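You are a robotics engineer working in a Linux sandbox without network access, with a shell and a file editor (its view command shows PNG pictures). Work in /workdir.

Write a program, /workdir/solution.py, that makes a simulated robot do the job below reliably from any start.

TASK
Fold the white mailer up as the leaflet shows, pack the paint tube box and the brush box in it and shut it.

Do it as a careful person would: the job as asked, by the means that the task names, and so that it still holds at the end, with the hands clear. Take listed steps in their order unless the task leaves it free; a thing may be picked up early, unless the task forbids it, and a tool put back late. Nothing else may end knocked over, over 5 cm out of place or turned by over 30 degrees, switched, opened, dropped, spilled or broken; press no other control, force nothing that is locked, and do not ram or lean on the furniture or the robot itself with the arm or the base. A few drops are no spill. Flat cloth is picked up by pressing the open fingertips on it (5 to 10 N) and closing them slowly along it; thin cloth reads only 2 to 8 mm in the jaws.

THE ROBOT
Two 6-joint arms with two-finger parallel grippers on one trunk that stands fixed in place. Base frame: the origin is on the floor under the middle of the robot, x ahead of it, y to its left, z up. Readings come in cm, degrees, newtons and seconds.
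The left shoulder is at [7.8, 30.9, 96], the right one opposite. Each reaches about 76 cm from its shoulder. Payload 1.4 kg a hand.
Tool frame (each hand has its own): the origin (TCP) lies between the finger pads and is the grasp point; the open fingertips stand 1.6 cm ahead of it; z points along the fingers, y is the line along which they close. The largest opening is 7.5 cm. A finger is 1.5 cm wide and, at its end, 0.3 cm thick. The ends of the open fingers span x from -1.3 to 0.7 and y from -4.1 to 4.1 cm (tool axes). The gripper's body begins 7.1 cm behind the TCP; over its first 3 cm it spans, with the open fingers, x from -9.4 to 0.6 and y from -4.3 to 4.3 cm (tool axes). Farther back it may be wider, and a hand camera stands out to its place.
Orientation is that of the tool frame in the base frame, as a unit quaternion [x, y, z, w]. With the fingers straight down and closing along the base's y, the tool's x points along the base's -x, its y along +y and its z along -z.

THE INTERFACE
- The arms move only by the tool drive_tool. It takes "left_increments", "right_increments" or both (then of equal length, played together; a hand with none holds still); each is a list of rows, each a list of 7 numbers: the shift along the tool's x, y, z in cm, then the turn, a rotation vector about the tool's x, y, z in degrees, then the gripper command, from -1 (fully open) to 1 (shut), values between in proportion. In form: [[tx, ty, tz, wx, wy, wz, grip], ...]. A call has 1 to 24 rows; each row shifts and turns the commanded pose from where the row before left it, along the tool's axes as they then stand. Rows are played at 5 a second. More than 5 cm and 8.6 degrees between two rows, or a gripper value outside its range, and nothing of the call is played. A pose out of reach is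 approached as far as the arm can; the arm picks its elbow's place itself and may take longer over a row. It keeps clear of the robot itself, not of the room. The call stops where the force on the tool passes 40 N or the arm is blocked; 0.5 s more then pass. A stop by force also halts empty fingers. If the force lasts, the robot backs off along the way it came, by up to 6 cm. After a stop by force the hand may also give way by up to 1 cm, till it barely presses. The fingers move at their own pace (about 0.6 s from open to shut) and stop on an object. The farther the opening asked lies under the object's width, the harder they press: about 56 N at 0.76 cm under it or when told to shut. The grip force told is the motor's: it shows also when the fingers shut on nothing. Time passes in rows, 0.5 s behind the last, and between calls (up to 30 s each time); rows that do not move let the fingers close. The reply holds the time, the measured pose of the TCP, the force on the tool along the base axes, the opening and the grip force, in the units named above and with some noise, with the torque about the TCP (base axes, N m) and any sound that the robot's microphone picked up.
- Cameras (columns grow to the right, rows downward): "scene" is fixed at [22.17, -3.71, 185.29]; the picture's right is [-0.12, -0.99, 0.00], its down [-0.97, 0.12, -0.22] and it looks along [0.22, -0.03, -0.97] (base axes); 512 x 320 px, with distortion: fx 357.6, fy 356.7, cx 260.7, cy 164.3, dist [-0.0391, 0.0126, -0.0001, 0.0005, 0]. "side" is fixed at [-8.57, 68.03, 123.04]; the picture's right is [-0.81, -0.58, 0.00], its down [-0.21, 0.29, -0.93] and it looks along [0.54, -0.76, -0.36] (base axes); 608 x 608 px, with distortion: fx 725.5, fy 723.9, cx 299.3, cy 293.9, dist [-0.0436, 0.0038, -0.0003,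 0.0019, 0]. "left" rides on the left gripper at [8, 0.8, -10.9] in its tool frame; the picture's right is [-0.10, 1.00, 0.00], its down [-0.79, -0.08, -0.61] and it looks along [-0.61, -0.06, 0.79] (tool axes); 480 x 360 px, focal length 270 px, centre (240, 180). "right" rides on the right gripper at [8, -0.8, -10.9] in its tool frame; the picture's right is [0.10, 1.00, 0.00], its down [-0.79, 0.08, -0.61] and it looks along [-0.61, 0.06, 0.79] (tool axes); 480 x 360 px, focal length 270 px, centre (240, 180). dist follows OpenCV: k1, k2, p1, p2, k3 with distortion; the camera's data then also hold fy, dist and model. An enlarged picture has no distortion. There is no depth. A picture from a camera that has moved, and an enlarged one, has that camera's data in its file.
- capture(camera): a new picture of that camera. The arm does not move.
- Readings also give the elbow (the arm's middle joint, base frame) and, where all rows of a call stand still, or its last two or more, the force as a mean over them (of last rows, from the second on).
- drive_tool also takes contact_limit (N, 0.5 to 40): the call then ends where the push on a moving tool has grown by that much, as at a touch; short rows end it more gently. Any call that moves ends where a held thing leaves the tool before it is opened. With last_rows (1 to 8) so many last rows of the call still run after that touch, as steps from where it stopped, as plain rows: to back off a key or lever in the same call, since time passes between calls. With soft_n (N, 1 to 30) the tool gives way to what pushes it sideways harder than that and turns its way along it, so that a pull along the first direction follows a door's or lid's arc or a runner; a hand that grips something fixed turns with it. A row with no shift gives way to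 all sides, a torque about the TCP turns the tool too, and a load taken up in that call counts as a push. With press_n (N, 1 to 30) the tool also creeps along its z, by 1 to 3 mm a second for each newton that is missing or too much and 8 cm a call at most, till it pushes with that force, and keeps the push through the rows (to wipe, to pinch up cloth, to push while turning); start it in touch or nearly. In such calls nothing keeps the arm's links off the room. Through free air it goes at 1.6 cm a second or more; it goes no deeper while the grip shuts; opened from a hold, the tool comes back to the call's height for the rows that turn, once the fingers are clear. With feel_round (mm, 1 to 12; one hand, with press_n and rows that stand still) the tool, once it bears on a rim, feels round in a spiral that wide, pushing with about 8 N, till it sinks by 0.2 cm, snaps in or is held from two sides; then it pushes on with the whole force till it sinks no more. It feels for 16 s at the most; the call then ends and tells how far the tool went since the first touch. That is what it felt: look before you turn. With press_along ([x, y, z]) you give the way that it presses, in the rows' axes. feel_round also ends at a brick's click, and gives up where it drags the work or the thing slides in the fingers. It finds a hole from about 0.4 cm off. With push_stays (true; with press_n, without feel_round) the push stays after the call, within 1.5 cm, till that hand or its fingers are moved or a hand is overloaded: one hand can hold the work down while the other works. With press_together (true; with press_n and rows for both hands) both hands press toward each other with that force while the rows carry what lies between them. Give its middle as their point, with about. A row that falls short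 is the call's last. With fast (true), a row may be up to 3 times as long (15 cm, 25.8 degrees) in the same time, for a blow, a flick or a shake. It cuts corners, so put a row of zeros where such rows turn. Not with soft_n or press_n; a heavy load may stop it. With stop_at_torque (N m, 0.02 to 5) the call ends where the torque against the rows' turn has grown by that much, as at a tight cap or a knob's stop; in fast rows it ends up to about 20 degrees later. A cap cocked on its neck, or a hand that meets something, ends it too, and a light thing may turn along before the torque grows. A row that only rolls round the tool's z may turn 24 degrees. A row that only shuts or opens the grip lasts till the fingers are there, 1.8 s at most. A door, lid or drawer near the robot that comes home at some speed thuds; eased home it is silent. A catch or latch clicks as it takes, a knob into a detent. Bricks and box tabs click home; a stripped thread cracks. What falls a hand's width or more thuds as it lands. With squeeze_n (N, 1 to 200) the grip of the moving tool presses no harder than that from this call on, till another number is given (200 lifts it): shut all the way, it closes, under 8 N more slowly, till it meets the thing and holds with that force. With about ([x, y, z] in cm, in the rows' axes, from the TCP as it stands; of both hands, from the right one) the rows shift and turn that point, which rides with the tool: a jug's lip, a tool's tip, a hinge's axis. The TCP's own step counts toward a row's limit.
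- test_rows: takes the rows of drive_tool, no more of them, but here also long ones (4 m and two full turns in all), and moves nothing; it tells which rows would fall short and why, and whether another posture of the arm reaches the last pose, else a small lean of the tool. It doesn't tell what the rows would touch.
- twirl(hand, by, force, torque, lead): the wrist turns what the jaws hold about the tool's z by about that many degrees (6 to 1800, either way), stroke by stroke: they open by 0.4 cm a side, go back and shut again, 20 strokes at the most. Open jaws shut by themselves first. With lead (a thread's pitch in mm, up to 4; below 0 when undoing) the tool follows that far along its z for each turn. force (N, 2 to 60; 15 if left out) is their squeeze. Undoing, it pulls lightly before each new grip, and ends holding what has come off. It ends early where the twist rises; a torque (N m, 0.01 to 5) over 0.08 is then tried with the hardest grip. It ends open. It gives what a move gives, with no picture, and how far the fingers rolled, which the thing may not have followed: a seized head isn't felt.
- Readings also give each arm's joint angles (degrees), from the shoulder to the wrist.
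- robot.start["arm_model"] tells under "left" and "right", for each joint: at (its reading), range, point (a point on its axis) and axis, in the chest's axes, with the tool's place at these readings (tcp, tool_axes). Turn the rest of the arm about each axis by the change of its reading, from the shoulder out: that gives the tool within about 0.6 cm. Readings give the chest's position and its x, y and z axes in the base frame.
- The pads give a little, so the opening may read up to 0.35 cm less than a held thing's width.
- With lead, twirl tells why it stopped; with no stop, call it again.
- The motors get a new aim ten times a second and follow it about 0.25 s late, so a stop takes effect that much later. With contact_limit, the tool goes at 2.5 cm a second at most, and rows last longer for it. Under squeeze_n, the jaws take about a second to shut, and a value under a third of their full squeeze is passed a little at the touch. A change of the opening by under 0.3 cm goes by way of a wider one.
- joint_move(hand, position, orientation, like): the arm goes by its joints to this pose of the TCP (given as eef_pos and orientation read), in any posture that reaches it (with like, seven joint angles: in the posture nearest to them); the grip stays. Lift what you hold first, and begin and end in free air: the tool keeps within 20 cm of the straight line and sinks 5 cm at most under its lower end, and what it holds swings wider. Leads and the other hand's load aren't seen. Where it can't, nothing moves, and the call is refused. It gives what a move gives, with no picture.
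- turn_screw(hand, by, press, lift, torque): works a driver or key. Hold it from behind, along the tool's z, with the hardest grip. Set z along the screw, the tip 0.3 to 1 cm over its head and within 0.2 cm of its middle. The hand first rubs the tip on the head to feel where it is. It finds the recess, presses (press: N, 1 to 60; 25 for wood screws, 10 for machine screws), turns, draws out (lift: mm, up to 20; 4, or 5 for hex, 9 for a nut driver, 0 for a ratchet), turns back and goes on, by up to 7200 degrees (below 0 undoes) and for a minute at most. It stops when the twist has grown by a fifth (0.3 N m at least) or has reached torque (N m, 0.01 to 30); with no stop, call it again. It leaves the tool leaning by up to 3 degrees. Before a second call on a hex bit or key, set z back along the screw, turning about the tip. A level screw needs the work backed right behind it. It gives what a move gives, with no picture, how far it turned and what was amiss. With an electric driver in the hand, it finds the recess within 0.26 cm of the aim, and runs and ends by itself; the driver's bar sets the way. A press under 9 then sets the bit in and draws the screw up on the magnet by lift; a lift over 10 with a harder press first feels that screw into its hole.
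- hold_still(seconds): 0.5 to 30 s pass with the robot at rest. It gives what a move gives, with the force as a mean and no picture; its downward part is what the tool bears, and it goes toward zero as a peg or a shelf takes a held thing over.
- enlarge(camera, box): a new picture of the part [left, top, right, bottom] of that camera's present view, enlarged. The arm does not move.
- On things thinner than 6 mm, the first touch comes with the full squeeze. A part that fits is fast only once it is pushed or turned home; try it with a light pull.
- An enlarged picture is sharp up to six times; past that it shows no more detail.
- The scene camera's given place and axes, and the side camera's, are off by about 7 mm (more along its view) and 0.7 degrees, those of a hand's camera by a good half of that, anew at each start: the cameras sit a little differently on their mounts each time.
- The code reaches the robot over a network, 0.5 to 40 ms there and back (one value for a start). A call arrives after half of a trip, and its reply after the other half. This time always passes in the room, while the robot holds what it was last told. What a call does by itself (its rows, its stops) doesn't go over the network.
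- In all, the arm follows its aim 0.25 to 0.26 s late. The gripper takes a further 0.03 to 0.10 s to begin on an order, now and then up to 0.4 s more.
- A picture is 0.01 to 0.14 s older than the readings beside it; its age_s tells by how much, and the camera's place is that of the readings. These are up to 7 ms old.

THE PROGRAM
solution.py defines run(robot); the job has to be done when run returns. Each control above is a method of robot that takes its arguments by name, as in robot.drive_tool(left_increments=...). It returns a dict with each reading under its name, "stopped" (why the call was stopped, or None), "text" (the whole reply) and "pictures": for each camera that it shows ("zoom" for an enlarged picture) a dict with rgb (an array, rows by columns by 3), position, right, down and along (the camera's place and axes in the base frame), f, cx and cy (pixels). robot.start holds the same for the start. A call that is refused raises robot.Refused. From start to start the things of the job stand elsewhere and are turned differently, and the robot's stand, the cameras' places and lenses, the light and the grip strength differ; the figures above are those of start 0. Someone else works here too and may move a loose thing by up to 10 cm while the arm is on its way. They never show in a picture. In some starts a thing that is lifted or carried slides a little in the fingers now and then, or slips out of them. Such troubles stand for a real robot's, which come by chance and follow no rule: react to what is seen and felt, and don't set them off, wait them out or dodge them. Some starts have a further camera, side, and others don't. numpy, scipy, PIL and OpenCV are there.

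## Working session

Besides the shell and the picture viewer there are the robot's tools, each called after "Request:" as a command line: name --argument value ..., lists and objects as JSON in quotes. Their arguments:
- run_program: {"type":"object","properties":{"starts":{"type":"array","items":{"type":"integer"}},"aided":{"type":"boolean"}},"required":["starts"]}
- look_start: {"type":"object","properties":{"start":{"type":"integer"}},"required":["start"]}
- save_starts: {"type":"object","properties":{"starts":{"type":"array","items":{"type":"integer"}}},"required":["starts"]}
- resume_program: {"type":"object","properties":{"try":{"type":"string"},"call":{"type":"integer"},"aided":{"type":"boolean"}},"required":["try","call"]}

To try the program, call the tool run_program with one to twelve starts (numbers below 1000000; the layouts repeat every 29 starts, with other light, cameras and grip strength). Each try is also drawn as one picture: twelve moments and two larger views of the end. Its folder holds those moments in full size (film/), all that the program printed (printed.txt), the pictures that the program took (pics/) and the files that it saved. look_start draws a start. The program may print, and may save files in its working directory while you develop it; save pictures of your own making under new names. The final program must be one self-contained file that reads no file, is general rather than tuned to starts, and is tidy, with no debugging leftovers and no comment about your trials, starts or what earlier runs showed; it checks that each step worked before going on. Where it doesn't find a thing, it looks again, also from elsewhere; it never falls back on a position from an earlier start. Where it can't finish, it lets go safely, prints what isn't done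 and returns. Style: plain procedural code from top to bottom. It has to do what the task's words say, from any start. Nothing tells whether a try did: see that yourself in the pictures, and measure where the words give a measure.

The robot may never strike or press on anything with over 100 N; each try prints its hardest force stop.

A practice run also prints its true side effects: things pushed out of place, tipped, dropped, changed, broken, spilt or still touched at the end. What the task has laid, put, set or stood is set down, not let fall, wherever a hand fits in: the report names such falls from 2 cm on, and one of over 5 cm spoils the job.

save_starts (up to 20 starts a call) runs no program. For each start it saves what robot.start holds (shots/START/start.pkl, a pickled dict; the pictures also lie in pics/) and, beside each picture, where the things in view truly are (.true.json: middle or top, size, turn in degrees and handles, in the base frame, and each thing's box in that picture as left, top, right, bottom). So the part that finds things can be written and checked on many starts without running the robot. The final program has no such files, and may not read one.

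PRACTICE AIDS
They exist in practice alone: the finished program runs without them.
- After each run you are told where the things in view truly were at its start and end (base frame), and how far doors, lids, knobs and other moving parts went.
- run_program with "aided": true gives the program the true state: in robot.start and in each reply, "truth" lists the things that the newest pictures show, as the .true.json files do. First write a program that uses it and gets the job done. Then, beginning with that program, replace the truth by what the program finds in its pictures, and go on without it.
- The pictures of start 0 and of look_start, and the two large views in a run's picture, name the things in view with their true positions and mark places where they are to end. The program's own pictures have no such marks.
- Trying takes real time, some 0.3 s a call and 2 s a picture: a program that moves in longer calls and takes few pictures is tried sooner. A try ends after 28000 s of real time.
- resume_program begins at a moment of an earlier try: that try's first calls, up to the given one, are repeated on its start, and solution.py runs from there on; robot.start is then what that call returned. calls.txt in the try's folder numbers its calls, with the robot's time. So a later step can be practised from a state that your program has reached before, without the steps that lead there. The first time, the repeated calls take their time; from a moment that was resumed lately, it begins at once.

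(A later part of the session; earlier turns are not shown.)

```bash
cd /workdir && cat fin/h_sides.py
```

```text
# ---------------------------------------------------------------- ears and side walls

NUDGES = ((0, 0, 0), (0, 0, -.2), (0, -.4, -.2), (.35, 0, 0), (-.3, .3, -.2), (0, 0, 0))  # outward, inward, up


def fold_flap(hand, hinge, nudge, outward, inward, up, lean, push, radius, flip=1, lead=0, steep=0, low=0):
    """Sweep a flap round its upright hinge with one finger, then pinch it flat against its panel.

    The flap sticks out along outward and is folded toward inward. At first the hand is turned ahead by lead
    degrees, leans less by steep degrees and goes lower by low. Returns whether two layers of card were pinched.
    """
    outward, inward, up = axes = np.array([outward, inward, up], float)
    hinge = hinge + nudge @ axes

    def finger(out, round_, gap, force=0, early=0, back=0):
        R = flat_on(outward, up, lean - steep * early, flip)
        tip = hinge + out * outward + (round_ - gap / 2) * inward - back * R[:, 2] - early * low * up
        return target(tip, rot(np.cross(inward, up) * lead * early) @ R, gap, force * along(out, round_))

    def along(out, round_):
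        return unit(out * inward - round_ * outward)

    def adjusted(force, out, round_):
        return np.clip(force + insist(hand, up) @ along(out, round_), .5, 4.5)

    go({hand: [finger(radius, -2, 0, 0, 1, 6), finger(radius, -2, 0, 0, 1)]}, turn=8)
    go({hand: [finger(radius, -.3, 0, push, 1), finger(.9 * radius, .43 * radius, 0, push, 1),
               finger(.6 * radius, .76 * radius, 0, push, 1)]}, rows=2)
    push = adjusted(push, .6, .76)
    opening = [finger(1.3, 2.1, .55 * min(k + 1, 8), push * (1 - k / 20), max(0, 1 - (k + 1) / 8)) for k in range(9)]
    go({hand: [(*goal[:2], .55 * k, goal[3]) for k, goal in enumerate(opening)]})
    push = adjusted(.6 * push, 1.3, 2.1) + .3
    for out, round_, gap in ((.4, 2.4, 4.3), (-.8, 2.5, 4)):
        go({hand: finger(out, round_, gap, push)}, rows=3)
        push = adjusted(push, out, round_)
    go({hand: [finger(-1.2, 2.5, 3.2, .9 * push), finger(-1.8, 2.5, 2.6, .6 * push), finger(-2.6, 2.4, 2.45),
               finger(-2.6, 1.6, 1.7), finger(-2.6, .8, .9), shut(finger(-2.6, .6, .6))]}, rows=2, hold=2)
    pinched = jaws(hand) > .33
    go({hand: [finger(-2.6, 1.7, 1.7), finger(-2.6, 2.7, 2.7), finger(-.6, 2.9, 2.9), finger(1, 2.8, 3.3),
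               finger(3, 2.6, 4.4, back=5)]}, rows=2)
    return pinched


def fold_ear(wall):
    s, _, worker = roles()
    ear = f'{worker} {WALLS[wall]} ear'
    if wall == FRONT:
        height, manner = 1.85, dict(lean=48, push=1.5, radius=2.9, lead=18, low=.35)
    else:
        height, manner = 2.5, dict(lean=42, push=1.2, radius=2.6, flip=-1, steep=9)
    for nudge in NUDGES:
        angle = S['angles'][WALLS[wall]]
        pinched = fold_flap(worker, on_wall(wall, height, angle, -8 * s), nudge, [0, -s, 0], wall_swing(wall, angle),
                            wall_up(wall, angle), **manner)
        measure(ear, 'front', 'back', guesses=[{ear: a} for a in ((92,) if pinched else (20, 55, 92))])
        if pinched and S['angles'][ear] > 75:
            return
    raise RuntimeError(f'the {ear} does not stay in')


def fold_ears():
    s, holder, worker = roles()
    if holds_lid():
        go({holder: hold_down()})
    fold_ear(FRONT)
    plan = {worker: [target([-2, 18 * -s, 12]), target([2, 18 * -s, 10], flank(-s, 45, 0))]}
    if holds_lid():
        plan[holder] = hold_down(88, 84)
        expect({'back': 88})
    go(plan, turn=8)
    fold_ear(BACK)


def at_side(s, v, w, lean, gap, force=ZERO, ahead=39, u=.2):
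    """The hand on side s with its inner finger at a place by the side wall."""
    R = flank(s, lean, ahead)
    return target([u, v * s, w] + s * R[:, 1] * gap / 2, R, gap, force)


def roll_side(hand):
    """From under its edge, raise a side wall, roll its inner part over the ears and push the tab home."""
    s, tilt = SIDE[hand], -3 if holds_lid() else 0
    go({hand: [at_side(s, 8.3 + 8.3 * cos(a) + .45 * sin(a), HALF + 8.3 * sin(a) - .45 * cos(a), lean, 0, ahead=ahead)
               for a, lean, ahead in ((15, 50, 15), (30, 48, 20), (45, 42, 26), (60, 35, 33), (75, 25, 38),
                                      (90, 18, 39))]}, rows=2)
    go({hand: [at_side(s, 7.4, 8.1, 18, 2, [0, -2 * s, 0]), at_side(s, 5.8, 7.3, 18, 4, [0, -1.5 * s, -1]),
               at_side(s, 4.7, 5.6, 18, 5.1, [0, 0, -2])]}, rows=3)
    go({hand: [at_side(s, 4.6, 4, 12, 4.9, [0, 0, -2.5]), at_side(s, 5.1, 2.3, 0, 4.1, [0, .5 * s, -1])]}, rows=3)
    for k, (squeeze, push) in enumerate(((8, 10), (8, 14), (5, 10), (12, 18), (8, 14), (4, 10))):
        heard = go({hand: [at_side(s, 6.3, 2.3, tilt, 2.5), at_side(s, 7.1, 2.4, tilt / 3, 1.5),
                           shut(at_side(s, 7.5, 2.5, 2, .95))]}, rows=3, hold=2, squeeze_n=200)
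        if k == 0 and jaws(hand) < .55:
            go({hand: [at_side(s, 6.3, 2.5, 0, 3), at_side(s, 6.3, 8, 10, 3), at_side(s, 14, 9, 35, 1, ahead=25)]},
               rows=3)
            return False
        if jaws(hand) < 1.15 and 'click' not in heard:
            S['box'] = target([0, tip_of(hand)[1] - 7.95 * s, 0], np.eye(3))[:2]
            retake()
            heard = go({hand: shut(at_side(s, 7.5, 1.5, 0, .95, [0, 0, -push]))}, rows=4, hold=2, squeeze_n=squeeze)
        w = tip_of(hand)[2]
        heard += go({hand: shut(at_side(s, 7.5, min(w, 2.5), 0, .95))}, rows=3)
        if 'click' not in heard:
            heard = go({hand: [at_side(s, 6.9, w, 0, 1.9), at_side(s, 6.3, 2.3, tilt, 3)]},
                       rows=3, hold=10, squeeze_n=200)
        if 'click' in heard:
            expect({f'{hand} {name}': angle for name, angle in
                    (('outer', 90), ('top', 82), ('inner', 98), ('front ear', 90), ('back ear', 90))})
            return True
    raise RuntimeError(f'the {hand} side wall does not click home')


def fold_side():
    """Lift the mailer to get a finger under the working hand's side wall, set it down and roll that wall."""
    s, holder, worker = roles()
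    for _ in range(3):
        if holds_lid():
            lifted = [lid_at(88, 88), turned(lid_at(80, 76, rise=2.7), [0, 0, 2.7], [-4 * s, 0, 0])]
        else:
            lifted = turned(held(2.2), [0, 7.5 * s, 2.2], [-1.5 * s, 0, 0])
        go({holder: lifted, worker: [at_side(-s, 20.5, w, 50, 0, ahead=15) for w in (8, .7)]}, turn=8)
        go({worker: at_side(-s, 16.6, .7, 50, 0, ahead=15)}, step=1)
        go({holder: hold_down(88, 88, 3) if holds_lid() else held(0, -3 * UP)}, hold=1)
        if hold_slid():
            retake_lid() if holds_lid() else retake_side()
        go({holder: anchored()}, rows=3)
        expect({worker + ' outer': 5, worker + ' top': 5, worker + ' inner': 8 if worker + ' inner' in S['angles'] else 4})
        measure('front', 'back')
        go({holder: anchored()}, rows=2)
        if roll_side(worker):
            return
    raise RuntimeError(f'the {worker} side wall cannot be rolled in')


def anchored():
    return hold_down(89, 88, 16, 1) if holds_lid() else held(0, [0, -1.5 * S['side'], -13])


def pinch_side(hand, w=2):
    """From astride a finished side wall, take hold of it."""
    s = SIDE[hand]
    go({hand: [at_side(s, 7.1, w, 0, 1.8), at_side(s, 7.1, 1.8, 2, 1.8, ahead=48, u=1.3),
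               shut(at_side(s, 7.5, 1.8, 3, .95, ahead=48, u=1.3))]}, rows=3, hold=4, squeeze_n=30)


def retake_side():
    """Let the held side wall go and take it anew where it belongs."""
    s, holder, _ = roles()
    for _ in range(3):
        tip, R = now(holder)
        go({holder: (tip, R, 1.9, ZERO)}, rows=3, squeeze_n=200)
        go({holder: (np.array([*tip[:2], TABLE + 8]), R)})
        S['holder'] = None
        measure()
        go({holder: at_side(s, 7.1, 8, 0, 1.8)})
        pinch_side(holder)
        S['grip'] = tip_of(holder), pose_in_box(S[holder]['aim'])[1]
        if jaws(holder) > .55 and not hold_slid():
            S['holder'] = holder
            return
    raise RuntimeError('the side wall cannot be held')


def change_hands():
    """The working hand takes the finished side wall, and moves the mailer over to its own side."""
    s, holder, worker = roles()
    pinch_side(worker)
    go({holder: lid_at(88, 88)}, rows=2)
    go({holder: jaws_to(3)}, rows=2)
    go({holder: [backed_off(lid_at(88, 88), 10, 3), target([-2, 19 * s, 12], flat_on([0, s, 0], UP, 48))]})
    S['holder'] = None
    measure('front', 'back')
    S.update(side=-s, holder=worker, grip=(tip_of(worker), pose_in_box(S[worker]['aim'])[1]))
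    s, holder, worker = roles()
    for _ in range(3):
        go({holder: held(1.2)})
        set_station(s, 41)
        go({holder: [held(1.2), held(0, -8 * UP)], worker: target([-2, -19 * s, 12])})
        if jaws(holder) > .55:
            measure()
            return
        retake_side()
    raise RuntimeError('the mailer slips from the hand')


# ---------------------------------------------------------------- packing

def free_tray():
    """Set the finished tray down between the hands and let go of it."""
    s, holder, worker = roles()
    go({worker: [at_side(-s, 7.1, 1.8, 0, 1.8), at_side(-s, 7.1, 8, 0, 1.8), at_side(-s, 20, 12, 15, 3)]},
       rows=3, squeeze_n=200)
    go({holder: held(1)})
    set_box(max(40, S['home'][0] - 6), 0, 0)
    go({holder: [held(1), held(0, -UP)]})
    loose, S['holder'] = backed_off(held(), 0, 1.9), None
    go({holder: loose}, rows=3, squeeze_n=200)
    go({holder: [shifted(loose, 0, 0, 7), at_side(s, 20, 12, 15, 3)]})
    measure()


def in_tray(views, hand):
    """Whether a hand's item shows in the tray, and nowhere outside it."""
    space = block((-4.7, 4.7), (-7.8, 7.8), (0, 4.9)) @ S['box'][1].T + S['box'][0]
    near = block((-9, 9), (-14, 14), (0, 6)) @ S['box'][1].T + S['box'][0]
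    inside = outside = 0
    for view in views:
        patch = cv2.morphologyEx(view[ITEMS[hand]['colour']].astype(np.uint8), cv2.MORPH_OPEN, np.ones((3, 3)))
        within = cover(view, [space], solid=True)
        inside += (patch * within).sum()
        outside += (patch * (1 - within) * cover(view, [near], solid=True)).sum()
    return inside > 100 + 15 * outside


def offset_in_hand(view, hand):
    """How far the held item's middle lies from the fingers' end, in the box frame."""
    tip, R = now(hand)
    axes, size = R @ pointing(0, 24, 180).T, item_size(hand)
    points = patch_of(seated(view), ITEMS[hand]['colour'])[0]
    centre = tip + axes[:, 2] * (size[2] / 2 - grasp_height(hand))
    if len(points) > 12:
        centre = fit_block(view, points, size, centre, axes, np.array([1, .15, .4, 2, 6, 2]))[1]
    return (centre - tip) @ S['box'][1]


def place_in_tray(view, hand):
    """Where a hand's item is in the tray, from a view that shows both; notes whether it still stands."""
    origin, axes = fit([view], S['box'], S['angles'], [.4, .4, 0, 0, 0, .7] + [2] * len(HINGES), [np.zeros(6)])[0]
    points = patch_of(dict(view, free=view['clear']), ITEMS[hand]['colour'])[0]
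    if len(points) < 12:
        return None
    length, width, thickness = ITEMS[hand]['size']
    fits = [(*fit_block(view, points, size, origin + (.3 + size[2] / 2) * UP, axes @ rot(90 * UP),
                        np.array([2, 3, .05, .1, .1, 6])), standing)
            for standing, size in ((True, (length, thickness, width)), (False, (length, width, thickness)))]
    _, centre, _, standing = min(fits, key=lambda each: each[0])
    S['items'][hand] = centre[:2], -90 * SIDE[hand], standing
    return (centre - origin) @ axes


def over_tray(hand, u, v, rise, gap=SHUT, force=ZERO):
    """A hand with its item across the tray; near the lid it is tilted away from it."""
    s, w, tilt = SIDE[hand], grasp_height(hand) + .3 + rise, np.clip(5.7 * u, 0, 18)
    return target([u - sin(tilt) * w / 2, v, w], rot([0, -tilt, 0]) @ pointing(-90 * s, 24, 90 * s), gap, force)


def set_in_tray(hand, u, v):
    """Set the held item down in the tray, draw the hand back and return views of the result."""
    gap = item_size(hand)[1] + (.8 if S['items'][hand][2] else .5)
    go({hand: over_tray(hand, u, v, .6)}, step=1.5)
    go({hand: over_tray(hand, u, v, 0, SHUT, -1.5 * UP)}, rows=3)
    rise = max(.1, now(hand)[0][2] - S[hand]['aim'][0][2])
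    go({hand: over_tray(hand, u, v, rise, gap)}, rows=4, squeeze_n=200)
    S['carrier'] = None
    go({hand: [over_tray(hand, u, v, 7, gap), over_tray(hand, u, 16 * SIDE[hand], 9, gap)]}, step=2)
    return measure()


def pack(hand, u, play):
    """Set a hand's item down across the tray at u, within some play of the middle, so that the wings pass it."""
    s = SIDE[hand]
    for _ in range(3):
        carry_item(hand, lambda _: [over_tray(hand, u, v * s, rise) for v, rise in ((22, 4.5), (15, 7.5), (0, 7.5))], 24)
        v = np.clip(-offset_in_hand(measure()[1 + HANDS.index(hand)], hand)[1] - .65 * s, -2.5, 2.5)
        go({hand: over_tray(hand, u, v, 6)}, step=1.5)
        views = set_in_tray(hand, u, v)
        for attempt in range(4):
            if not in_tray(views, hand):
                break
            seen = place_in_tray(views[0], hand)
            if seen is None or abs(seen[1]) < play + .05 * attempt or attempt == 3:
                return
            gap = np.clip(2 * (4 - abs(seen[0])), item_size(hand)[1] + .5, item_size(hand)[1] + 1.8)
            go({hand: [over_tray(hand, seen[0], seen[1], rise, gap) for rise in (7, 0)]}, step=2, rows=3)
            go({hand: jaws_to(SHUT)}, rows=5, squeeze_n=25)
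            shift = tip_of(hand)[1] - seen[1]
            go({hand: [over_tray(hand, seen[0], seen[1], 1), over_tray(hand, u, shift, 1.5)]}, rows=2)
            views = set_in_tray(hand, u, shift)
        S['items'][hand] = search_item(hand)
    raise RuntimeError(f'the {ITEMS[hand]["name"]} is not in the mailer')


def pack_items():
    free_tray()
    pack(LEFT, 2.2, .35)
    pack(RIGHT, -1.2, 1.9)
```

```bash
cd /workdir && cat fin/i_lid.py fin/z_dev.py; ls runs | tail -14; ls tools
```

```text
# ---------------------------------------------------------------- wings, tuck flap and lid

def at_lid_top(hand, gap, force=ZERO):
    s = SIDE[hand]
    return target(on_panel('lid', 16.3, s), flat_on([0, s, 0], panel_axes('lid')[0], 32), gap, force)


def on_rim(out=0, up=0, newtons=0, gap=1.1):
    """The left hand on top of the left side wall."""
    return at_side(1, 7.85 + out - (gap - 1.1) / 2, 5.2 + up, 35, gap, -newtons * UP, ahead=20, u=-1)


def fold_wings():
    """One hand holds the lid by its top while the other folds a wing in."""
    expect({'lid': 3})
    for worker, holder in ((RIGHT, LEFT), (LEFT, RIGHT)):
        s, wing = SIDE[worker], worker + ' wing'
        for _ in range(3):
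            go({holder: [shifted(at_lid_top(holder, 5), 0, -8 * s, 8), backed_off(at_lid_top(holder, 5), 7)],
                worker: target([5, 17 * s, 14], flat_on([0, s, 0], UP, 62), SHUT, ZERO)}, turn=8)
            measure('lid', 'back')
            go({holder: at_lid_top(holder, 5)})
            go({holder: [at_lid_top(holder, 2), shut(at_lid_top(holder, .3))]}, rows=3, hold=1)
            if jaws(holder) > .1:
                break
            go({holder: backed_off(at_lid_top(holder, SHUT), 7)})
        else:
            raise RuntimeError('the lid cannot be held')
        go({holder: shut(at_lid_top(holder, .3, [0, 1.5 * s, -11]))}, rows=2)
        for nudge in NUDGES:
            measure('lid', 'back', wing)
            up, _, inward = panel_axes('lid')
            pinched = fold_flap(worker, on_panel('lid', 13.6, 7.27 * s), nudge, [0, s, 0], inward, up,
                                lean=65, push=2.4, radius=2.8)
            measure(wing, 'lid', guesses=[{wing: a} for a in ((98,) if pinched else (20, 55))])
            if pinched and S['angles'][wing] > 80:
                break
        else:
            raise RuntimeError(f'the {wing} does not stay in')
        go({holder: shut(at_lid_top(holder, .3))}, rows=2)
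        if worker == LEFT:
            set_box(max(40.5, S['home'][0] - 7.5), 7, -7)
            go({worker: on_rim(9, 9), holder: shut(at_lid_top(holder, .3))}, step=1)
        go({holder: [at_lid_top(holder, 4), backed_off(at_lid_top(holder, 4), 8)]}, rows=3)


def at_tuck(lid, tuck, gap=SHUT, newtons=0):
    up = panel_axes('tuck', lid=lid, tuck=tuck)[0]
    return target(on_panel('tuck', 20, -2, lid=lid, tuck=tuck), flat_on([0, -1, 0], up, 42), gap, -newtons * UP)


def fold_tuck():
    """With the tray held down by its rim, the right hand bends the tuck flap over."""
    go({LEFT: on_rim(3, 3), RIGHT: backed_off(at_tuck(3, 0, 5), 5)}, turn=8)
    measure('lid', 'back', 'left wing', 'right wing')
    for _ in range(3):
        lid, tuck = S['angles']['lid'], S['angles'].get('tuck', 0)
        go({LEFT: [on_rim(1.5, .4), on_rim(0, .4), on_rim(0, 0, 9)], RIGHT: at_tuck(lid, tuck, 5)}, rows=3)
        go({RIGHT: [at_tuck(lid, tuck, 2), at_tuck(lid, tuck)]}, rows=3, hold=1)
        go({RIGHT: [at_tuck(a, b, SHUT, newtons) for a, b, newtons in
                    ((-6, 25, 1), (-15, 50, 3), (-24, 75, 4), (-32, 100, 5), (-33, 112, 5.5))]}, rows=2, hold=2)
        bent = jaws(RIGHT) > .1
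        go({RIGHT: [at_tuck(-10, 80, SHUT, 2), at_tuck(28, 52), at_tuck(11, 54)]}, rows=3)
        loose = at_tuck(11, 54, 3)
        go({RIGHT: [loose, backed_off(loose, 6), shifted(backed_off(loose, 6), 0, -3, 3)]}, rows=3)
        expect({'back': 90, 'lid': 5, 'tuck': 55})
        if bent:
            measure('lid')
            return
        measure('lid', 'tuck', guesses=[{'tuck': a} for a in (2, 28, 55)])
    raise RuntimeError('the tuck flap does not stay bent')


def astride(point, slope, gap, force=ZERO):
    """The right hand with its front finger at a point and the other one gap farther back, up a slope."""
    R = flat_on([0, -1, 0], wall_swing(BACK, slope), 54)
    return target(point + gap / 2 * wall_up(BACK, slope) - .6 * R[:, 0], R, gap, force)


def fork(lid, tuck, below=2, down=0, ahead=0, loose=0):
    """The open right hand over the fold between lid and tuck flap, a finger on each, which keeps the flap bent."""
    front = on_panel('tuck', 20.6, 3, -HALF - loose, lid=lid, tuck=tuck)
    span = on_panel('lid', 17.8 - below, 3, -HALF - loose, lid=lid) - front
    up, _, inward = panel_axes('lid', lid=lid)
    return astride(front, max(-42, atan(span[2], span[0])), np.linalg.norm(span), ahead * inward - down * up)


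def forked():
    """The angles of lid and tuck flap that the right hand's fingers tell."""
    def slope(d):
        return atan(-d[0], d[2]) + np.degrees(HALF / np.hypot(d[0], d[2]))

    tip, R = pose_in_box(now(RIGHT))
    middle, half = tip + .6 * R[:, 0], R[:, 1] * np.sign(R[0, 1] + R[2, 1] / 2) * jaws(RIGHT) / 2
    lean = slope(middle + half - on_panel('lid', 9.3, 0))
    lid = lean + 90 - S['angles']['back']
    return lid, (slope(middle - half - on_panel('lid', 17.8, 0, lid=lid)) - lean) % 360


def on_lid(lid, slope, gap, ahead=0, down=0):
    """The right hand's rear finger on top of the lid."""
    return astride(on_panel('lid', 15.8, 2.5, -HALF, lid=lid) - gap * wall_up(BACK, slope), slope, gap,
                   [ahead, 0, -down])


def backstop(off=0, newtons=0):
    """The left hand behind the back wall, which keeps the tray from sliding."""
    R = rot(-6 * UP) @ flat_on([0, 1, 0], wall_up(BACK, 86), 40, -1)
    return target(on_panel('back', 9.3, 4.6) + [.55 + off, 0, -.9], R, SHUT, [-newtons, 0, 0])


def lower_lid(aim, ahead, down, end):
    """Lower the lid in the fork to an angle, with the tuck flap bent enough to pass inside the front wall."""
    for k in range(9):
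        lid, tuck = forked()
        if aim >= end and tuck > 100:
            break
        ahead = np.clip(ahead + .1 * np.clip(aim - lid - 2, -12, 10), -2, 4)
        down = np.clip(down + .06 * np.clip(113 - tuck, -15, 12), 3, 8)
        aim = lid + (13 if tuck > 100 or k == 0 else 3)
        aim = end if aim > end - 6 else aim
        go({RIGHT: fork(aim, 104 if k or tuck > 103 else 98, 2, down, ahead)}, rows=3)
    return aim, ahead, down


def fork_upright_lid():
    """With the tray held by its rim, take lid and tuck flap in the fork and lower them part of the way.
    Then move the left hand behind the tray."""
    lid, tuck = S['angles']['lid'], S['angles']['tuck']
    loose = fork(lid + 3, tuck, 1.2, loose=.8)
    go({RIGHT: [shifted(loose, -.5, -3, 3.5), loose]}, turn=8)
    touching = fork(lid + 6, tuck, 1.3, .5)
    expect({'back': 91})
    aim = max(25, lid + 6)
    go({RIGHT: [touching, fork(aim - 6, max(tuck, 70), 1.7, 2.2), fork(aim, 85, 2, 3.7)]}, rows=3)
    push = lower_lid(aim, .8, 4.4, 39)
    go({LEFT: on_rim(.2, .2, 0, 2)}, rows=3)
    go({LEFT: [on_rim(1.8, 1.6, 0, 2), shifted(backstop(2), -1.5, 10, 3), shifted(backstop(2), 0, 5, 1)]}, turn=8)
    expect(zip(('lid', 'tuck'), forked()))
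    measure()
    go({LEFT: [backstop(1.5), backstop(.1)]}, rows=2)
    return push


def fork_sprung_lid():
    """Take a lid that has sprung open in the fork again."""
    lid, tuck = S['angles']['lid'], S['angles']['tuck']
    go({LEFT: on_rim(9, 7)}, turn=8)
    if lid < 30:
        go({LEFT: [on_rim(3, 3), on_rim(1.5, .4), on_rim(0, .4), on_rim(0, 0, 9)]}, rows=3)
        return fork_upright_lid()
    loose = fork(lid, tuck, loose=.8)
    go({LEFT: [shifted(backstop(2), -1.5, 10, 3), shifted(backstop(2), 0, 5, 1), backstop(1.5), backstop(.3)],
        RIGHT: [shifted(loose, -.5, -3, 3.5), loose]}, turn=8)
    go({LEFT: backstop(.1), RIGHT: [fork(lid, tuck, 2, 1), fork(lid - 3, max(tuck, 72), 2, 2.5, -1),
                                    fork(lid - 3, max(tuck, 88), 2, 4, -1.5)]}, rows=3)
    return lid - 3, -.7, 4.4


def square_front():
    """With the lid held down, press the front wall against the tuck flap for a while."""
    expect({'lid': 91, 'tuck': 89})
    measure()
    go({LEFT: backstop(.1), RIGHT: [on_lid(91, 0, 6.2, 0, 7), on_lid(91, 18, 6.2, 0, 7)]}, rows=3)
    go({LEFT: [backstop(), backstop(0, 2), backstop(0, 4.5)],
        RIGHT: [on_lid(91, 20, 4.6, 1, 7), on_lid(91, 22, 3.5, 3, 7), on_lid(91, 24, 2.8, 5, 7)]}, rows=3, hold=2)
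    wait(12)
    go({LEFT: [backstop(.1), backstop(1.5)], RIGHT: [on_lid(91, 14, 5.6, 0, 4), on_lid(91, 0, 5.6, 0, 2)]}, rows=3)


def shut_lid():
    """Tuck the lid in and press it home, then see with the hands clear that it stays shut."""
    for attempt in range(4):
        if S['angles']['lid'] < 76:
            lower_lid(*(fork_sprung_lid() if attempt else fork_upright_lid()), 73)
            go({RIGHT: [on_lid(73, 25, 3.3, 2, 4.5), on_lid(76, 4, 3.8, 1, 5), on_lid(80, 0, 5.6, 0, 5)]}, rows=3)
        else:
            go({LEFT: [on_rim(9, 7), shifted(backstop(2), -1.5, 10, 3), backstop(1.5), backstop(.1)],
                RIGHT: on_lid(60, 0, 5.6)}, turn=8)
        go({RIGHT: on_lid(91, 0, 5.6, 0, 8)}, rows=4, hold=2)
        too_high = now(RIGHT)[0][2] - S[RIGHT]['aim'][0][2]
        if too_high < .9:
            square_front()
        top = on_lid(91, 0, 5.6)
        go({LEFT: [backstop(1.5), shifted(backstop(1.5), 0, 6, 2.5), shifted(backstop(), -4, 10, 7)],
            RIGHT: [shifted(top, 0, 0, 1.5), shifted(top, 0, -1, 6), shifted(top, 0, -8, 9)]}, rows=3)
        go({hand: target([0, 17 * s, 12.5], pointing(-90 * s, 40, 90 * s), OPEN, ZERO) for hand, s in SIDE.items()},
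           turn=8)
        wait(20)
        measure('lid', 'tuck', 'front', guesses=[{'lid': lid, 'tuck': tuck} for lid, tuck in
                                                 ((91, 89), (75, 89), (55, 89), (55, 45), (38, 72), (18, 65))])
        if S['angles']['lid'] > 82 and too_high < .45:
            return
    raise RuntimeError('the lid does not stay shut')


# ---------------------------------------------------------------- the job

STEPS = (('find the mailer', calibrate),
         ('move the two boxes aside', clear_table),
         ('take up the mailer', raise_back_off_table),
         ('raise the lid', take_lid),
         ('fold the back wall', crease_back),
         ('raise the front wall', take_front),
         ('fold the front wall', crease_front),
         ('fold the first two ears', fold_ears),
         ('roll the first side wall', fold_side),
         ('change hands', change_hands),
         ('fold the other two ears', fold_ears),
         ('roll the other side wall', fold_side),
         ('pack the two boxes', pack_items),
         ('fold the wings', fold_wings),
         ('fold the tuck flap', fold_tuck),
         ('shut the lid', shut_lid))


def let_go():
    """Set a carried item down, ease off, open the jaws and draw the hands back."""
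    if S['carrier']:
        hand = S['carrier']
        go({hand: over_item(hand, S['spots'][hand], 0, 24, SHUT, 7.5)})
        set_aside(hand, 24)
    go({hand: (*now(hand), jaws(hand) + 1.5, ZERO) for hand in HANDS}, rows=4, squeeze_n=200)
    for hand in HANDS:
        tip, R = now(hand)
        ways = [(tip + length * unit(UP - R[:, 2]), R) for length in (12, 9, 6, 3)]
        go({hand: max(ways, key=lambda goal: min(room(hand, goal), 1))})


def run(robot):
    S.clear()
    S.update(robot=robot, last=robot.start, angles={}, items={}, tints={}, holder=None, carrier=None, upset=False)
    S['scene error'] = np.zeros(6)
    for hand in HANDS:
        S[hand] = {'errors': np.zeros(12), 'mount': ZERO, 'gap': OPEN}
        resync(hand)
    S['overview'] = as_view('scene', robot.start['pictures']['scene'])
    for k, (_, step) in enumerate(STEPS):
        try:
            step()
        except (RuntimeError, ValueError, robot.Refused) as trouble:
            print(f'Stopped: {trouble}. Not done:', ', '.join(name for name, _ in STEPS[k:]))
            let_go()
            return
    print('The mailer is folded, packed and shut.')


# ================================================================ development logging (not part of the final program)
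import builtins, pickle, sys, traceback, time
np.set_printoptions(precision=1,suppress=True,linewidth=200)
DEV={'n':0,'truth':[],'said':0}
TN={'front wall':'front','back wall':'back','lid':'lid','tuck flap':'tuck'}
for _w in HANDS:
    for _a,_b in (('front ear',)*2,('back ear',)*2,('outer wall','outer'),('wall top','top'),('inner wall','inner'),('lid wing','wing')): TN[_w+' '+_a]=_w+' '+_b
def _short(k): return k.replace('left ','L').replace('right ','R').replace('front ear','fe').replace('back ear','be').replace('outer','out').replace('inner','in')
def log(*a): builtins.print(*a,file=open('log.txt','a')); trace('#',*a)
def trace(*a): builtins.print(*a,file=open('trace.txt','a'))
def say(*a):
    log(*a)
    if DEV['said']<8: DEV['said']+=1; builtins.print(' '.join(map(str,a))[:90])
def _where():
    f=sys._getframe(); out=[]
    while f:
        if f.f_code.co_filename==run.__code__.co_filename and f.f_code.co_firstlineno<_where.__code__.co_firstlineno-20 and f.f_code.co_name not in ('go','run','capture','close_up','measure','<genexpr>'): out.append('%s:%d'%(f.f_code.co_name,f.f_lineno-f.f_code.co_firstlineno))
        f=f.f_back
    return out[0] if out else '?'
def _tang(): return {TN[t['name'][13:]]:t['now'] for t in DEV['truth'] if t['name'][13:] in TN and 'now' in t}
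def _tbox():
    t=[t for t in DEV['truth'] if t['name']=='white mailer']
    return t[0] if t else None
def _tstr():
    t=_tbox(); return ' '.join('%s=%.0f'%(_short(k),v) for k,v in sorted(_tang().items()) if abs(v)>=(2.5 if 'grip' in S else .7))+(' @%s %s y%d t%d'%(*t['centre'][:2],t['yaw']+90,t['tilt']) if t else '')
class _Proxy:
    def __init__(s,robot): s.r=robot; s.start=robot.start; s.Refused=robot.Refused
    def __getattr__(s,name):
        def call(**kw):
            DEV['n']+=1; r=getattr(s.r,name)(**kw)
            if name in ('capture','enlarge'): DEV['truth']=list({t['name']:t for t in DEV['truth']+r.get('truth',[])}.values())
            else: DEV['truth']=r.get('truth',[])
            odd=[l for l in r['text'].split('\n') if not l.startswith(('clock','left_','right_','chest','truth','left joints allow','right joints allow','stops so far'))]
            if odd and name not in ('capture','enlarge'): (log if 'click' in odd[0] or 'held thing' in odd[0] else say)(DEV['n'],_where(),'TEXT',[o[:110] for o in odd])
            return r
        return call
_go,_measure,_run,_item_in,_learn_arms,_best_fit,_fold_flap,_in_tray,_offset,_forked=go,measure,run,item_in,learn_arms,best_fit,fold_flap,in_tray,offset_in_hand,forked
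def go(*a,**k):
    r=_go(*a,**k); L=S['last']
    if 'box' in S: trace(DEV['n'],_where(),*['%s %s e%s F%s g%.2f'%(h[0],tip_of(h),(now(h)[0]-S[h]['aim'][0])@S['box'][1],(L[h+'_wrist_force']@S['box'][1]).round().astype(int),jaws(h)) for h in HANDS],'|',_tstr())
    return r
def _pack(v): return {k:(cv2.imencode('.png',x)[1] if k=='rgb' else x) for k,x in v.items() if k not in ('index','red','blue','green','free')}
def _dump(tag,views,**k):
    pickle.dump(dict(k,tag=tag,views=[_pack(v) for v in views],truth=DEV['truth'],S={a:b for a,b in S.items() if a not in ('robot','overview','last')}),open('d%03d_%s.pkl'%(DEV['n'],tag.replace(':','')),'wb'))
def best_fit(views,poses,guesses,free):
    _dump(_where(),views,guesses=guesses,free=free); DEV['fit']=r=_best_fit(views,poses,guesses,free); return r
def measure(*free,**k):
    before=S['box']; r=_measure(*free,**k); o,R=S['box']; t=_tbox(); T=_tang()
    log(DEV['n'],_where(),'sc %.0f/%.0f'%(DEV['fit'][0],DEV['fit'][3]),'moved',(o-before[0])[:2],'e',(o-t['centre'])[:2] if t else o[:2],'%.1f'%(rvec(R)[2]-(t['yaw']+90 if t else 0)),*['%s %.0f(%s)'%(_short(f),S['angles'][f],'%.0f'%T[f] if f in T else '?') for f in free],'|',_tstr())
    return r
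def item_in(view,hand):
    r=_item_in(view,hand); t=[t for t in DEV['truth'] if t['name']==ITEMS[hand]['name']]; _dump('item',[view],hand=hand)
    log(DEV['n'],_where(),'item',hand[0],view['camera'],r and (r[0],round(r[1]),r[2]),t and (t[0]['centre'],t[0]['yaw'],t[0]['tilt'])); return r
def learn_arms(views,pose):
    _dump('calib',views); r=_learn_arms(views,pose); t=_tbox(); log('calib',r[1],r[0][0],'%.1f'%rvec(r[0][1])[2],_tstr(),*[S[h]['mount'] for h in HANDS],{k:round(float(v),3) for k,v in S['tints'].items()}); return r
def fold_flap(*a,**k):
    r=_fold_flap(*a,**k)
    if not r: say(DEV['n'],'FLAP MISSED',_where())
    return r
def in_tray(views,hand):
    r=_in_tray(views,hand); log('in tray',r,[(t['name'],to_box(np.array(t['centre'])),t.get('tilt')) for t in DEV['truth'] if t['name'].endswith('box')]); return r
def offset_in_hand(view,hand):
    r=_offset(view,hand); log('in hand',r,[(np.array(t['centre'])-now(hand)[0])@S['box'][1] for t in DEV['truth'] if t['name']==ITEMS[hand]['name']]); return r
_pit=place_in_tray
def place_in_tray(view,hand):
    r=_pit(view,hand); m=_tbox(); log('placed',hand[0],r,S['items'][hand][2],[(np.array(t['centre'])-m['centre'])@rot([0,0,m['yaw']+90]) for t in DEV['truth'] if m and t['name']==ITEMS[hand]['name']]); return r
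def forked():
    r=_forked(); trace('forked',np.array(r)); return r
def _staged(name,f):
    def g():
        if DEV.get('over'): return
        try: f()
        except Exception: log(traceback.format_exc()); raise
        log('== %s at call %d, t=%.0f'%(f.__name__,DEV['n'],S['last']['clock'])); DEV['over']=name==UNTIL
    return name,g
STEPS=[_staged(*s) for s in STEPS]
def run(robot):
    DEV['truth']=robot.start.get('truth',[]); _run(_Proxy(robot))
069_start47
069_start60
070_start58
070_start59
070_start60
070_start61
070_start62
070_start63
070_start64
070_start65
070_start70
070_start74
070_start75
070_start89
an1.py
an2.py
c1.py
c2.py
c3.py
c4.py
c5.py
c6.py
c7.py
dev.py
dry.py
dry2.py
dv.py
ed.py
eq.py
f1.py
ff.py
fv.py
g1.py
geo.py
leaf.json
lf.py
ll.py
meas.py
mont.py
ortho.py
ov.py
pri.py
t1.py
t10.py
t2.py
t3.py
t4.py
t5.py
t6.py
t7.py
t8.py
t9.py
top.py
```

```bash
cd /workdir && for s in 59 62; do echo "=== $s"; awk '/== fold_wings/{f=1} f' runs/070_start$s/trace.txt | sed -E 's/(L|R)(be|fe|in|out|top)=-?[0-9]+ //g' | cut -c1-260; done
```

```text
=== 59
# == fold_wings at call 296, t=437
297 fold_tuck:2 l [-1.1 11.   7.9] e[-0.1 -0.3  0. ] F[1 0 0] g1.13 r [ 5.  -5.2 19.6] e[-0.1  0.1  0.2] F[1 1 1] g5.03 | back=85 front=86 Lwing=93 Rwing=93 @40.1 6.7 y-7 t0
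# 300 fold_tuck:3 sc 168/0 moved [-0.4 -0.2] e [0.  0.1] -1.2 lid 5(1) back 81(85) Lwing 92(93) Rwing 95(93) | back=85 front=86 Lwing=93 Rwing=93 @40.1 6.7 y-7 t0
301 fold_tuck:6 l [-1.4  8.5  4.7] e[-0.4  0.2 -0.2] F[-2  2 11] g1.14 r [ 5.8 -1.8 15.8] e[-0.2  0.2  0.1] F[-1 -1  0] g5.03 | back=85 front=86 Lwing=93 Rwing=93 @40.1 6.7 y-7 t0
302 fold_tuck:7 l [-1.4  8.5  4.7] e[-0.4  0.2 -0.2] F[-2  2 10] g1.14 r [ 6.  -1.9 15.5] e[-0.1  0.1 -0.1] F[-2 -3  2] g0.20 | back=85 front=86 Lwing=93 Rwing=93 @40.1 6.7 y-7 t0
303 fold_tuck:8 l [-1.4  8.4  4.7] e[-0.4  0.1 -0.2] F[ 0  1 10] g1.14 r [ 8.7 -1.9 12. ] e[-0.2  0.1 -0.1] F[1 0 6] g0.20 | back=80 front=86 Lwing=93 lid=-32 Rwing=93 tuck=111 @40.1 6.7 y-7 t0
304 fold_tuck:11 l [-1.5  8.4  4.6] e[-0.5  0.1 -0.2] F[-1  1 10] g1.14 r [ 3.5 -2.3 14.8] e[ 0.4 -0.3  0. ] F[ 0  0 -1] g0.20 | back=81 front=86 Lwing=93 lid=7 Rwing=93 tuck=58 @39.8 6.6 y-9 t0
305 fold_tuck:13 l [-1.5  8.3  4.6] e[-0.5  0.  -0.2] F[-1  1 11] g1.14 r [-0.6 -8.8 20.8] e[-0.   0.2  0.5] F[1 1 0] g3.00 | back=81 front=86 Lwing=93 Rwing=93 tuck=56 @39.8 6.6 y-9 t0
# 308 fold_tuck:16 sc 199/0 moved [-0.2 -0.1] e [0.1 0.1] 0.1 lid -4(2) | back=81 front=86 Lwing=93 Rwing=93 tuck=56 @39.8 6.6 y-9 t0
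# == fold_tuck at call 308, t=451
309 fork_upright_lid:5 l [-1.3  8.4  4.6] e[-0.5  0.  -0.2] F[ 0  1 10] g1.14 r [ 5.   3.1 15.4] e[ 0.1 -0.3  0.5] F[-1 -1  1] g4.53 | back=81 front=86 Lwing=93 lid=3 Rwing=93 tuck=52 @39.9 6.6 y-9 t0
310 fork_upright_lid:9 l [-1.3  8.4  4.6] e[-0.4  0.  -0.3] F[-1  1 11] g1.14 r [ 2.1  4.4 14.4] e[2.2 1.  2.5] F[ 1 -1  7] g3.87 | back=81 front=86 Lwing=93 lid=15 Rwing=93 tuck=70 @39.9 6.6 y-9 t0
forked [ 2.6 79.1]
311 lower_lid:10 l [-1.3  8.4  4.6] e[-0.4  0.  -0.3] F[-1  1 11] g1.14 r [ 2.2  4.6 14.4] e[1.1 1.2 2.2] F[-1 -3  9] g3.51 | back=81 front=86 Lwing=93 lid=14 Rwing=93 tuck=71 @39.9 6.6 y-9 t0
forked [ 3.2 76.4]
312 lower_lid:10 l [-1.3  8.4  4.6] e[-0.4  0.  -0.2] F[-1  1  9] g1.14 r [ 0.5  3.3 11.2] e[-1.8 -0.  -1.3] F[-1  2  4] g3.34 | back=92 front=86 Lwing=93 lid=28 Rwing=93 tuck=94 @39.9 6.6 y-9 t0
forked [ 26.7 102.4]
313 lower_lid:10 l [-1.3  8.4  4.6] e[-0.4  0.  -0.3] F[ 0  0 10] g1.15 r [-2.1  2.9  8.6] e[-0.7 -0.4 -1.6] F[-2  2  4] g3.30 | back=92 front=86 Lwing=93 lid=57 Rwing=93 tuck=94 @39.9 6.6 y-9 t0
forked [ 54.9 103.2]
314 fork_upright_lid:11 l [-1.1  8.4  4.9] e[-0.1 -0.   0. ] F[-1  0  0] g1.97 r [-1.1  2.   8.4] e[ 0.3 -1.3 -1.8] F[0 2 2] g3.28 | back=92 front=86 Lwing=93 lid=62 Rwing=93 tuck=71 @41.6 5.4 y-12 t0
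315 fork_upright_lid:12 l [6.4 9.4 5. ] e[-0.5 -0.2 -0.1] F[-2 -1  0] g0.01 r [-1.1  2.   8.3] e[ 0.3 -1.4 -1.9] F[-1  1  2] g3.27 | back=92 front=86 Lwing=93 lid=62 Rwing=93 tuck=71 @41.6 5.4 y-12 t0
forked [ 50.1 125.6]
# 318 fork_upright_lid:14 sc 26/6 moved [ 1.5 -1.2] e [-0.2  0.1] 0.9 | back=92 front=86 Lwing=93 lid=62 Rwing=93 tuck=71 @41.6 5.4 y-12 t0
319 fork_upright_lid:15 l [5.2 4.8 4.2] e[0.2 0.2 0. ] F[2 1 0] g0.01 r [-2.9  2.8  8.3] e[ 0.4 -1.4 -1.9] F[0 0 3] g3.27 | back=92 front=86 Lwing=93 lid=63 Rwing=93 tuck=71 @41.6 5.4 y-12 t0
forked [60.5 85.5]
320 lower_lid:10 l [6.  4.8 4.1] e[ 1.   0.2 -0.1] F[ 3  0 -1] g0.01 r [-2.1  2.5  6.1] e[ 1.3 -0.8 -0.1] F[-4 -1  4] g3.42 | back=92 front=92 Lwing=93 lid=76 Rwing=93 tuck=85 @43.2 4.9 y-6 t0
forked [ 69.7 123. ]
321 shut_lid:5 l [5.9 4.8 4.1] e[ 0.9  0.2 -0. ] F[ 2  1 -2] g0.01 r [-4.3  2.6  6.1] e[ 0.6 -0.3 -0.6] F[ 0 -2  4] g5.61 | back=92 front=92 Lwing=93 lid=85 Rwing=93 tuck=51 @43.1 4.8 y-5 t0
322 shut_lid:9 l [5.9 4.8 4.1] e[ 0.9  0.2 -0. ] F[ 2  0 -1] g0.01 r [-4.1  3.5  5.8] e[0.9 0.6 0.3] F[0 1 9] g5.61 | back=92 front=92 Lwing=93 lid=86 Rwing=93 tuck=44 @43.1 4.8 y-5 t0
# 325 square_front:3 sc 42/1 moved [ 1.7 -0.6] e [-0.   0.1] -0.9 | back=92 front=92 Lwing=93 lid=86 Rwing=93 tuck=44 @43.1 4.8 y-5 t0
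326 square_front:4 l [4.8 4.7 4.3] e[-0.2  0.1  0.2] F[ 2  0 -1] g0.01 r [-4.6  3.2  4.8] e[0.7 0.4 0.3] F[-1 -1  9] g6.24 | back=92 front=92 Lwing=93 lid=86 Rwing=93 tuck=43 @43.1 4.8 y-5 t0
327 square_front:5 l [4.6 4.5 4.2] e[-0.3 -0.1  0.1] F[6 1 0] g0.01 r [-4.   3.6  5.4] e[-0.3  0.7  0.6] F[-5 -1  9] g2.85 | back=92 front=92 Lwing=93 lid=85 Rwing=93 tuck=50 @43.1 4.8 y-5 t0
329 square_front:8 l [5.9 4.6 4.4] e[-0.5  0.   0.3] F[-2 -1  0] g0.01 r [-4.1  3.3  6. ] e[0.9 0.5 0.5] F[-1 -1  5] g5.66 | back=92 front=92 Lwing=93 lid=85 Rwing=93 tuck=52 @43.2 4.7 y-2 t0
330 shut_lid:14 l [ 0.7 14.3 11.6] e[-0.2 -0.3  0.4] F[2 1 0] g0.01 r [-4.8 -5.3 14. ] e[ 0.2 -0.2 -0.5] F[ 1  1 -1] g5.66 | Lwing=93 lid=51 Rwing=93 tuck=52 @43.1 4.6 y-1 t0
331 shut_lid:16 l [-0.2 16.7 13. ] e[-0.2 -0.3  0.5] F[2 0 0] g7.52 r [  0.1 -16.9  12.1] e[ 0.1  0.1 -0.4] F[-1 -2 -1] g7.50 | Lwing=93 Rwing=93 @43.1 4.6 y-1 t0
# 335 shut_lid:19 sc 250/0 moved [-0.  -0.2] e [-0.1  0.1] -0.3 lid 89(?) tuck 82(?) front 93(?) | Lwing=93 Rwing=93 @43.1 4.6 y-1 t0
# == shut_lid at call 335, t=524
=== 62
# == fold_wings at call 310, t=454
311 fold_tuck:2 l [-1.1 11.3  8. ] e[-0.1  0.   0.1] F[0 0 1] g1.10 r [ 5.1 -5.5 19.4] e[-0.1 -0.2 -0. ] F[1 0 0] g5.04 | back=86 front=85 Lwing=93 Rwing=93 @40.3 6.6 y-7 t0
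# 314 fold_tuck:3 sc 216/0 moved [-0.4 -0.2] e [-0.2  0.2] 0.6 lid 3(1) back 84(86) Lwing 94(93) Rwing 94(93) | back=86 front=85 Lwing=93 Rwing=93 @40.3 6.6 y-7 t0
315 fold_tuck:6 l [-1.4  8.4  4.7] e[-0.4  0.1 -0.1] F[ 0  1 12] g1.17 r [ 5.2 -2.1 15.7] e[-0.3 -0.1 -0. ] F[-2 -2 -1] g5.04 | back=86 front=85 Lwing=93 Rwing=93 @40.3 6.6 y-7 t0
316 fold_tuck:7 l [-1.4  8.4  4.7] e[-0.4  0.1 -0.1] F[ 0  1 11] g1.16 r [ 5.4 -2.2 15.8] e[-0.  -0.2  0. ] F[-1  0  0] g0.21 | back=86 front=85 Lwing=93 Rwing=93 @40.3 6.6 y-7 t0
317 fold_tuck:8 l [-1.4  8.4  4.7] e[-0.4  0.1 -0.1] F[ 0  2 11] g1.17 r [ 7.9 -2.2 12.4] e[-0.2 -0.2  0.1] F[ 1 -1  6] g0.21 | back=81 front=85 Lwing=93 lid=-27 Rwing=93 tuck=110 @40.4 6.6 y-6 t0
318 fold_tuck:11 l [-1.4  8.4  4.7] e[-0.4  0.1 -0.1] F[ 0  2 10] g1.16 r [ 2.4 -2.4 14.7] e[ 0.1 -0.4  0.1] F[ 0 -1  0] g0.21 | back=90 front=85 Lwing=93 Rwing=93 tuck=58 @40.2 6.6 y-7 t0
319 fold_tuck:13 l [-1.4  8.4  4.8] e[-0.4  0.1 -0.1] F[ 0  2 11] g1.16 r [-1.7 -9.  20.2] e[-0.1  0.   0.3] F[ 0  1 -1] g2.99 | back=90 front=85 Lwing=93 Rwing=93 tuck=55 @40.2 6.6 y-7 t0
# 322 fold_tuck:16 sc 214/0 moved [-0.  -0.1] e [-0.2  0.1] 0.3 lid 2(1) | back=90 front=85 Lwing=93 Rwing=93 tuck=55 @40.2 6.6 y-7 t0
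# == fold_tuck at call 322, t=469
323 fork_upright_lid:5 l [-1.4  8.4  4.7] e[-0.4  0.1 -0.1] F[ 0  0 11] g1.17 r [ 3.5  3.2 14.7] e[-0.2 -0.1  0.1] F[-3 -2  0] g4.50 | back=90 front=85 Lwing=93 Rwing=93 tuck=56 @40.2 6.6 y-7 t0
324 fork_upright_lid:9 l [-1.4  8.4  4.7] e[-0.4  0.1 -0.1] F[-1  2 10] g1.16 r [ 0.7  3.2 12.1] e[ 0.9 -0.1  0.3] F[2 1 4] g3.78 | back=92 front=85 Lwing=93 lid=17 Rwing=93 tuck=95 @40.2 6.5 y-7 t0
forked [16.6 95.9]
325 lower_lid:10 l [-1.4  8.4  4.7] e[-0.4  0.1 -0.1] F[ 0  1 10] g1.17 r [ 0.1  3.1 11.2] e[ 0.6 -0.3 -0.1] F[0 1 4] g3.47 | back=92 front=85 Lwing=93 lid=24 Rwing=93 tuck=108 @40.2 6.5 y-7 t0
forked [ 24.3 109. ]
326 lower_lid:10 l [-1.4  8.4  4.7] e[-0.4  0.  -0.1] F[-1  1 11] g1.16 r [-0.8  2.8  9.9] e[ 0.6 -0.5 -0.3] F[-1  1  3] g3.56 | back=92 front=85 Lwing=93 lid=36 Rwing=93 tuck=113 @40.2 6.5 y-7 t0
forked [ 34.6 115.4]
327 fork_upright_lid:11 l [-1.   8.6  5. ] e[-0.   0.1  0.1] F[-1  0  0] g2.05 r [-0.8  2.7  9.8] e[ 0.7 -0.6 -0.4] F[-1  0  3] g3.51 | back=92 front=85 Lwing=93 lid=34 Rwing=93 tuck=117 @40.1 6.5 y-7 t0
328 fork_upright_lid:12 l [6.9 9.5 5.2] e[-0.  -0.1  0. ] F[-1  0  0] g0.00 r [-0.7  2.6  9.8] e[ 0.8 -0.8 -0.5] F[1 0 3] g3.28 | back=92 front=85 Lwing=93 lid=35 Rwing=93 tuck=121 @40.0 6.4 y-7 t0
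forked [ 35.8 121.1]
# 331 fork_upright_lid:14 sc 58/0 moved [-0.3 -0.3] e [-0.2  0.1] -0.1 | back=92 front=85 Lwing=93 lid=35 Rwing=93 tuck=121 @40.0 6.4 y-7 t0
332 fork_upright_lid:15 l [5.  4.6 4. ] e[ 0.  -0.  -0.1] F[1 1 0] g0.00 r [-0.3  2.5  9.7] e[ 1.  -1.1 -0.5] F[0 1 1] g3.09 | back=92 front=85 Lwing=93 lid=14 Rwing=93 tuck=139 @38.0 6.3 y-8 t0
forked [ 33.3 128.2]
333 lower_lid:10 l [5.  4.6 4. ] e[-0.  -0.  -0.1] F[ 1  1 -1] g0.00 r [-1.2  2.2  8.7] e[ 0.9 -1.2 -0.8] F[1 0 1] g3.21 | back=92 front=85 Lwing=93 lid=19 Rwing=93 tuck=137 @37.4 6.1 y-8 t0
forked [ 46.  125.4]
334 lower_lid:10 l [5.  4.6 4. ] e[-0.  -0.  -0.1] F[ 2  0 -1] g0.00 r [-1.7  2.1  7.7] e[ 1.1 -1.2 -0.2] F[0 2 4] g3.36 | back=92 front=85 Lwing=93 lid=30 Rwing=93 tuck=133 @37.3 6.1 y-8 t0
forked [ 54.3 124.4]
335 lower_lid:10 l [5.  4.6 4.1] e[-0.  -0.  -0.1] F[0 1 0] g0.00 r [-2.1  2.3  6.7] e[ 1.3 -1.1  0.6] F[-1 -1  6] g3.33 | back=92 front=85 Lwing=93 lid=46 Rwing=93 tuck=133 @37.5 6.2 y-7 t0
forked [ 62.7 126.8]
336 shut_lid:5 l [5.  4.6 4.1] e[-0.  -0.  -0.1] F[1 0 0] g0.00 r [-1.5  3.   8.7] e[3.4 0.2 2. ] F[-2 -3 11] g5.60 | back=91 front=85 Lwing=93 lid=23 Rwing=93 tuck=94 @38.0 6.2 y-2 t7
337 shut_lid:9 l [4.9 4.6 4.1] e[-0.  -0.  -0.1] F[ 1 -1  0] g0.00 r [-1.2  3.7  8.1] e[3.8 0.9 2.7] F[-1 -3 13] g5.56 | back=91 front=85 Lwing=93 lid=38 Rwing=93 tuck=94 @38.6 6.4 y2 t13
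338 shut_lid:14 l [ 0.8 14.5 11.2] e[-0.  -0.1  0.1] F[2 0 1] g0.00 r [-4.9 -5.3 14.5] e[ 0.1 -0.1  0. ] F[1 1 0] g5.54 | front=85 Lwing=93 lid=17 Rwing=93 tuck=79 @35.4 5.3 y4 t0
339 shut_lid:16 l [ 0.1 17.  12.6] e[0.1 0.  0.1] F[ 2  0 -1] g7.53 r [ -0.  -17.1  12.4] e[-0.  -0.1 -0.1] F[-2 -1  0] g7.45 | Lwing=93 Rwing=93 tuck=79 @35.4 5.3 y4 t0
# 343 shut_lid:19 sc 261/2 moved [-4.6 -1. ] e [-0.3  0.2] 0.1 lid 87(?) tuck 86(79) front 85(?) | Lwing=93 Rwing=93 tuck=79 @35.4 5.3 y4 t0
345 shut_lid:7 l [5.9 4.3 5. ] e[ 0.9 -0.3  0.9] F[1 0 2] g0.00 r [-4.4  2.7  8.7] e[-0.3 -0.2 -0.1] F[-2 -2  0] g5.54 | back=91 front=85 Lwing=133 lid=17 tuck=79 @40.3 8.6 y-28 t0
346 shut_lid:9 l [5.7 4.3 5. ] e[ 0.8 -0.3  0.9] F[2 1 0] g0.00 r [-5.9  1.6  4.2] e[-1.  -1.3 -1.3] F[-2 -3 10] g5.52 | back=91 front=85 Lwing=132 lid=17 tuck=79 @40.3 8.6 y-28 t0
# Traceback (most recent call last):
  File "solution.py", line 1935, in g
    try: f()
         ~^^
  File "solution.py", line 1799, in shut_lid
    square_front()
    ~~~~~~~~~~~~^^
  File "solution.py", line 1779, in square_front
    measure()
    ~~~~~~~^^
  File "solution.py", line 1911, in measure
    before=S['box']; r=_measure(*free,**k); o,R=S['box']; t=_tbox(); T=_tang()
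                       ~~~~~~~~^^^^^^^^^^^
  File "solution.py", line 882, in measure
    raise RuntimeError('the mailer is not to be seen as it should be')
RuntimeError: the mailer is not to be seen as it should be

358 let_go:6 l [5.6 4.3 5.1] e[-0.2 -0.   0.1] F[ 1  1 -1] g1.51 r [-6.1  1.8  4.4] e[-0.2  0.2  0.2] F[1 0 2] g7.04 | back=91 front=85 Lwing=132 lid=16 tuck=79 @41.0 8.6 y-29 t0
359 let_go:10 l [ 6.1  8.5 16.4] e[-0.1  0.   0. ] F[ 0  0 -2] g1.51 r [-6.   1.7  4.3] e[-0.   0.1  0.1] F[0 1 0] g7.01 | front=85 Lwing=93 lid=15 Rwing=93 tuck=65 @41.4 8.2 y-31 t0
360 let_go:10 l [ 6.1  8.5 16.5] e[-0.   0.1  0.1] F[ 0 -1 -2] g1.51 r [-6.  -3.6 15.1] e[-0.1 -0.1  0. ] F[-1 -1 -1] g7.01 | Lwing=93 lid=15 Rwing=93 tuck=65 @41.4 8.2 y-31 t0
```

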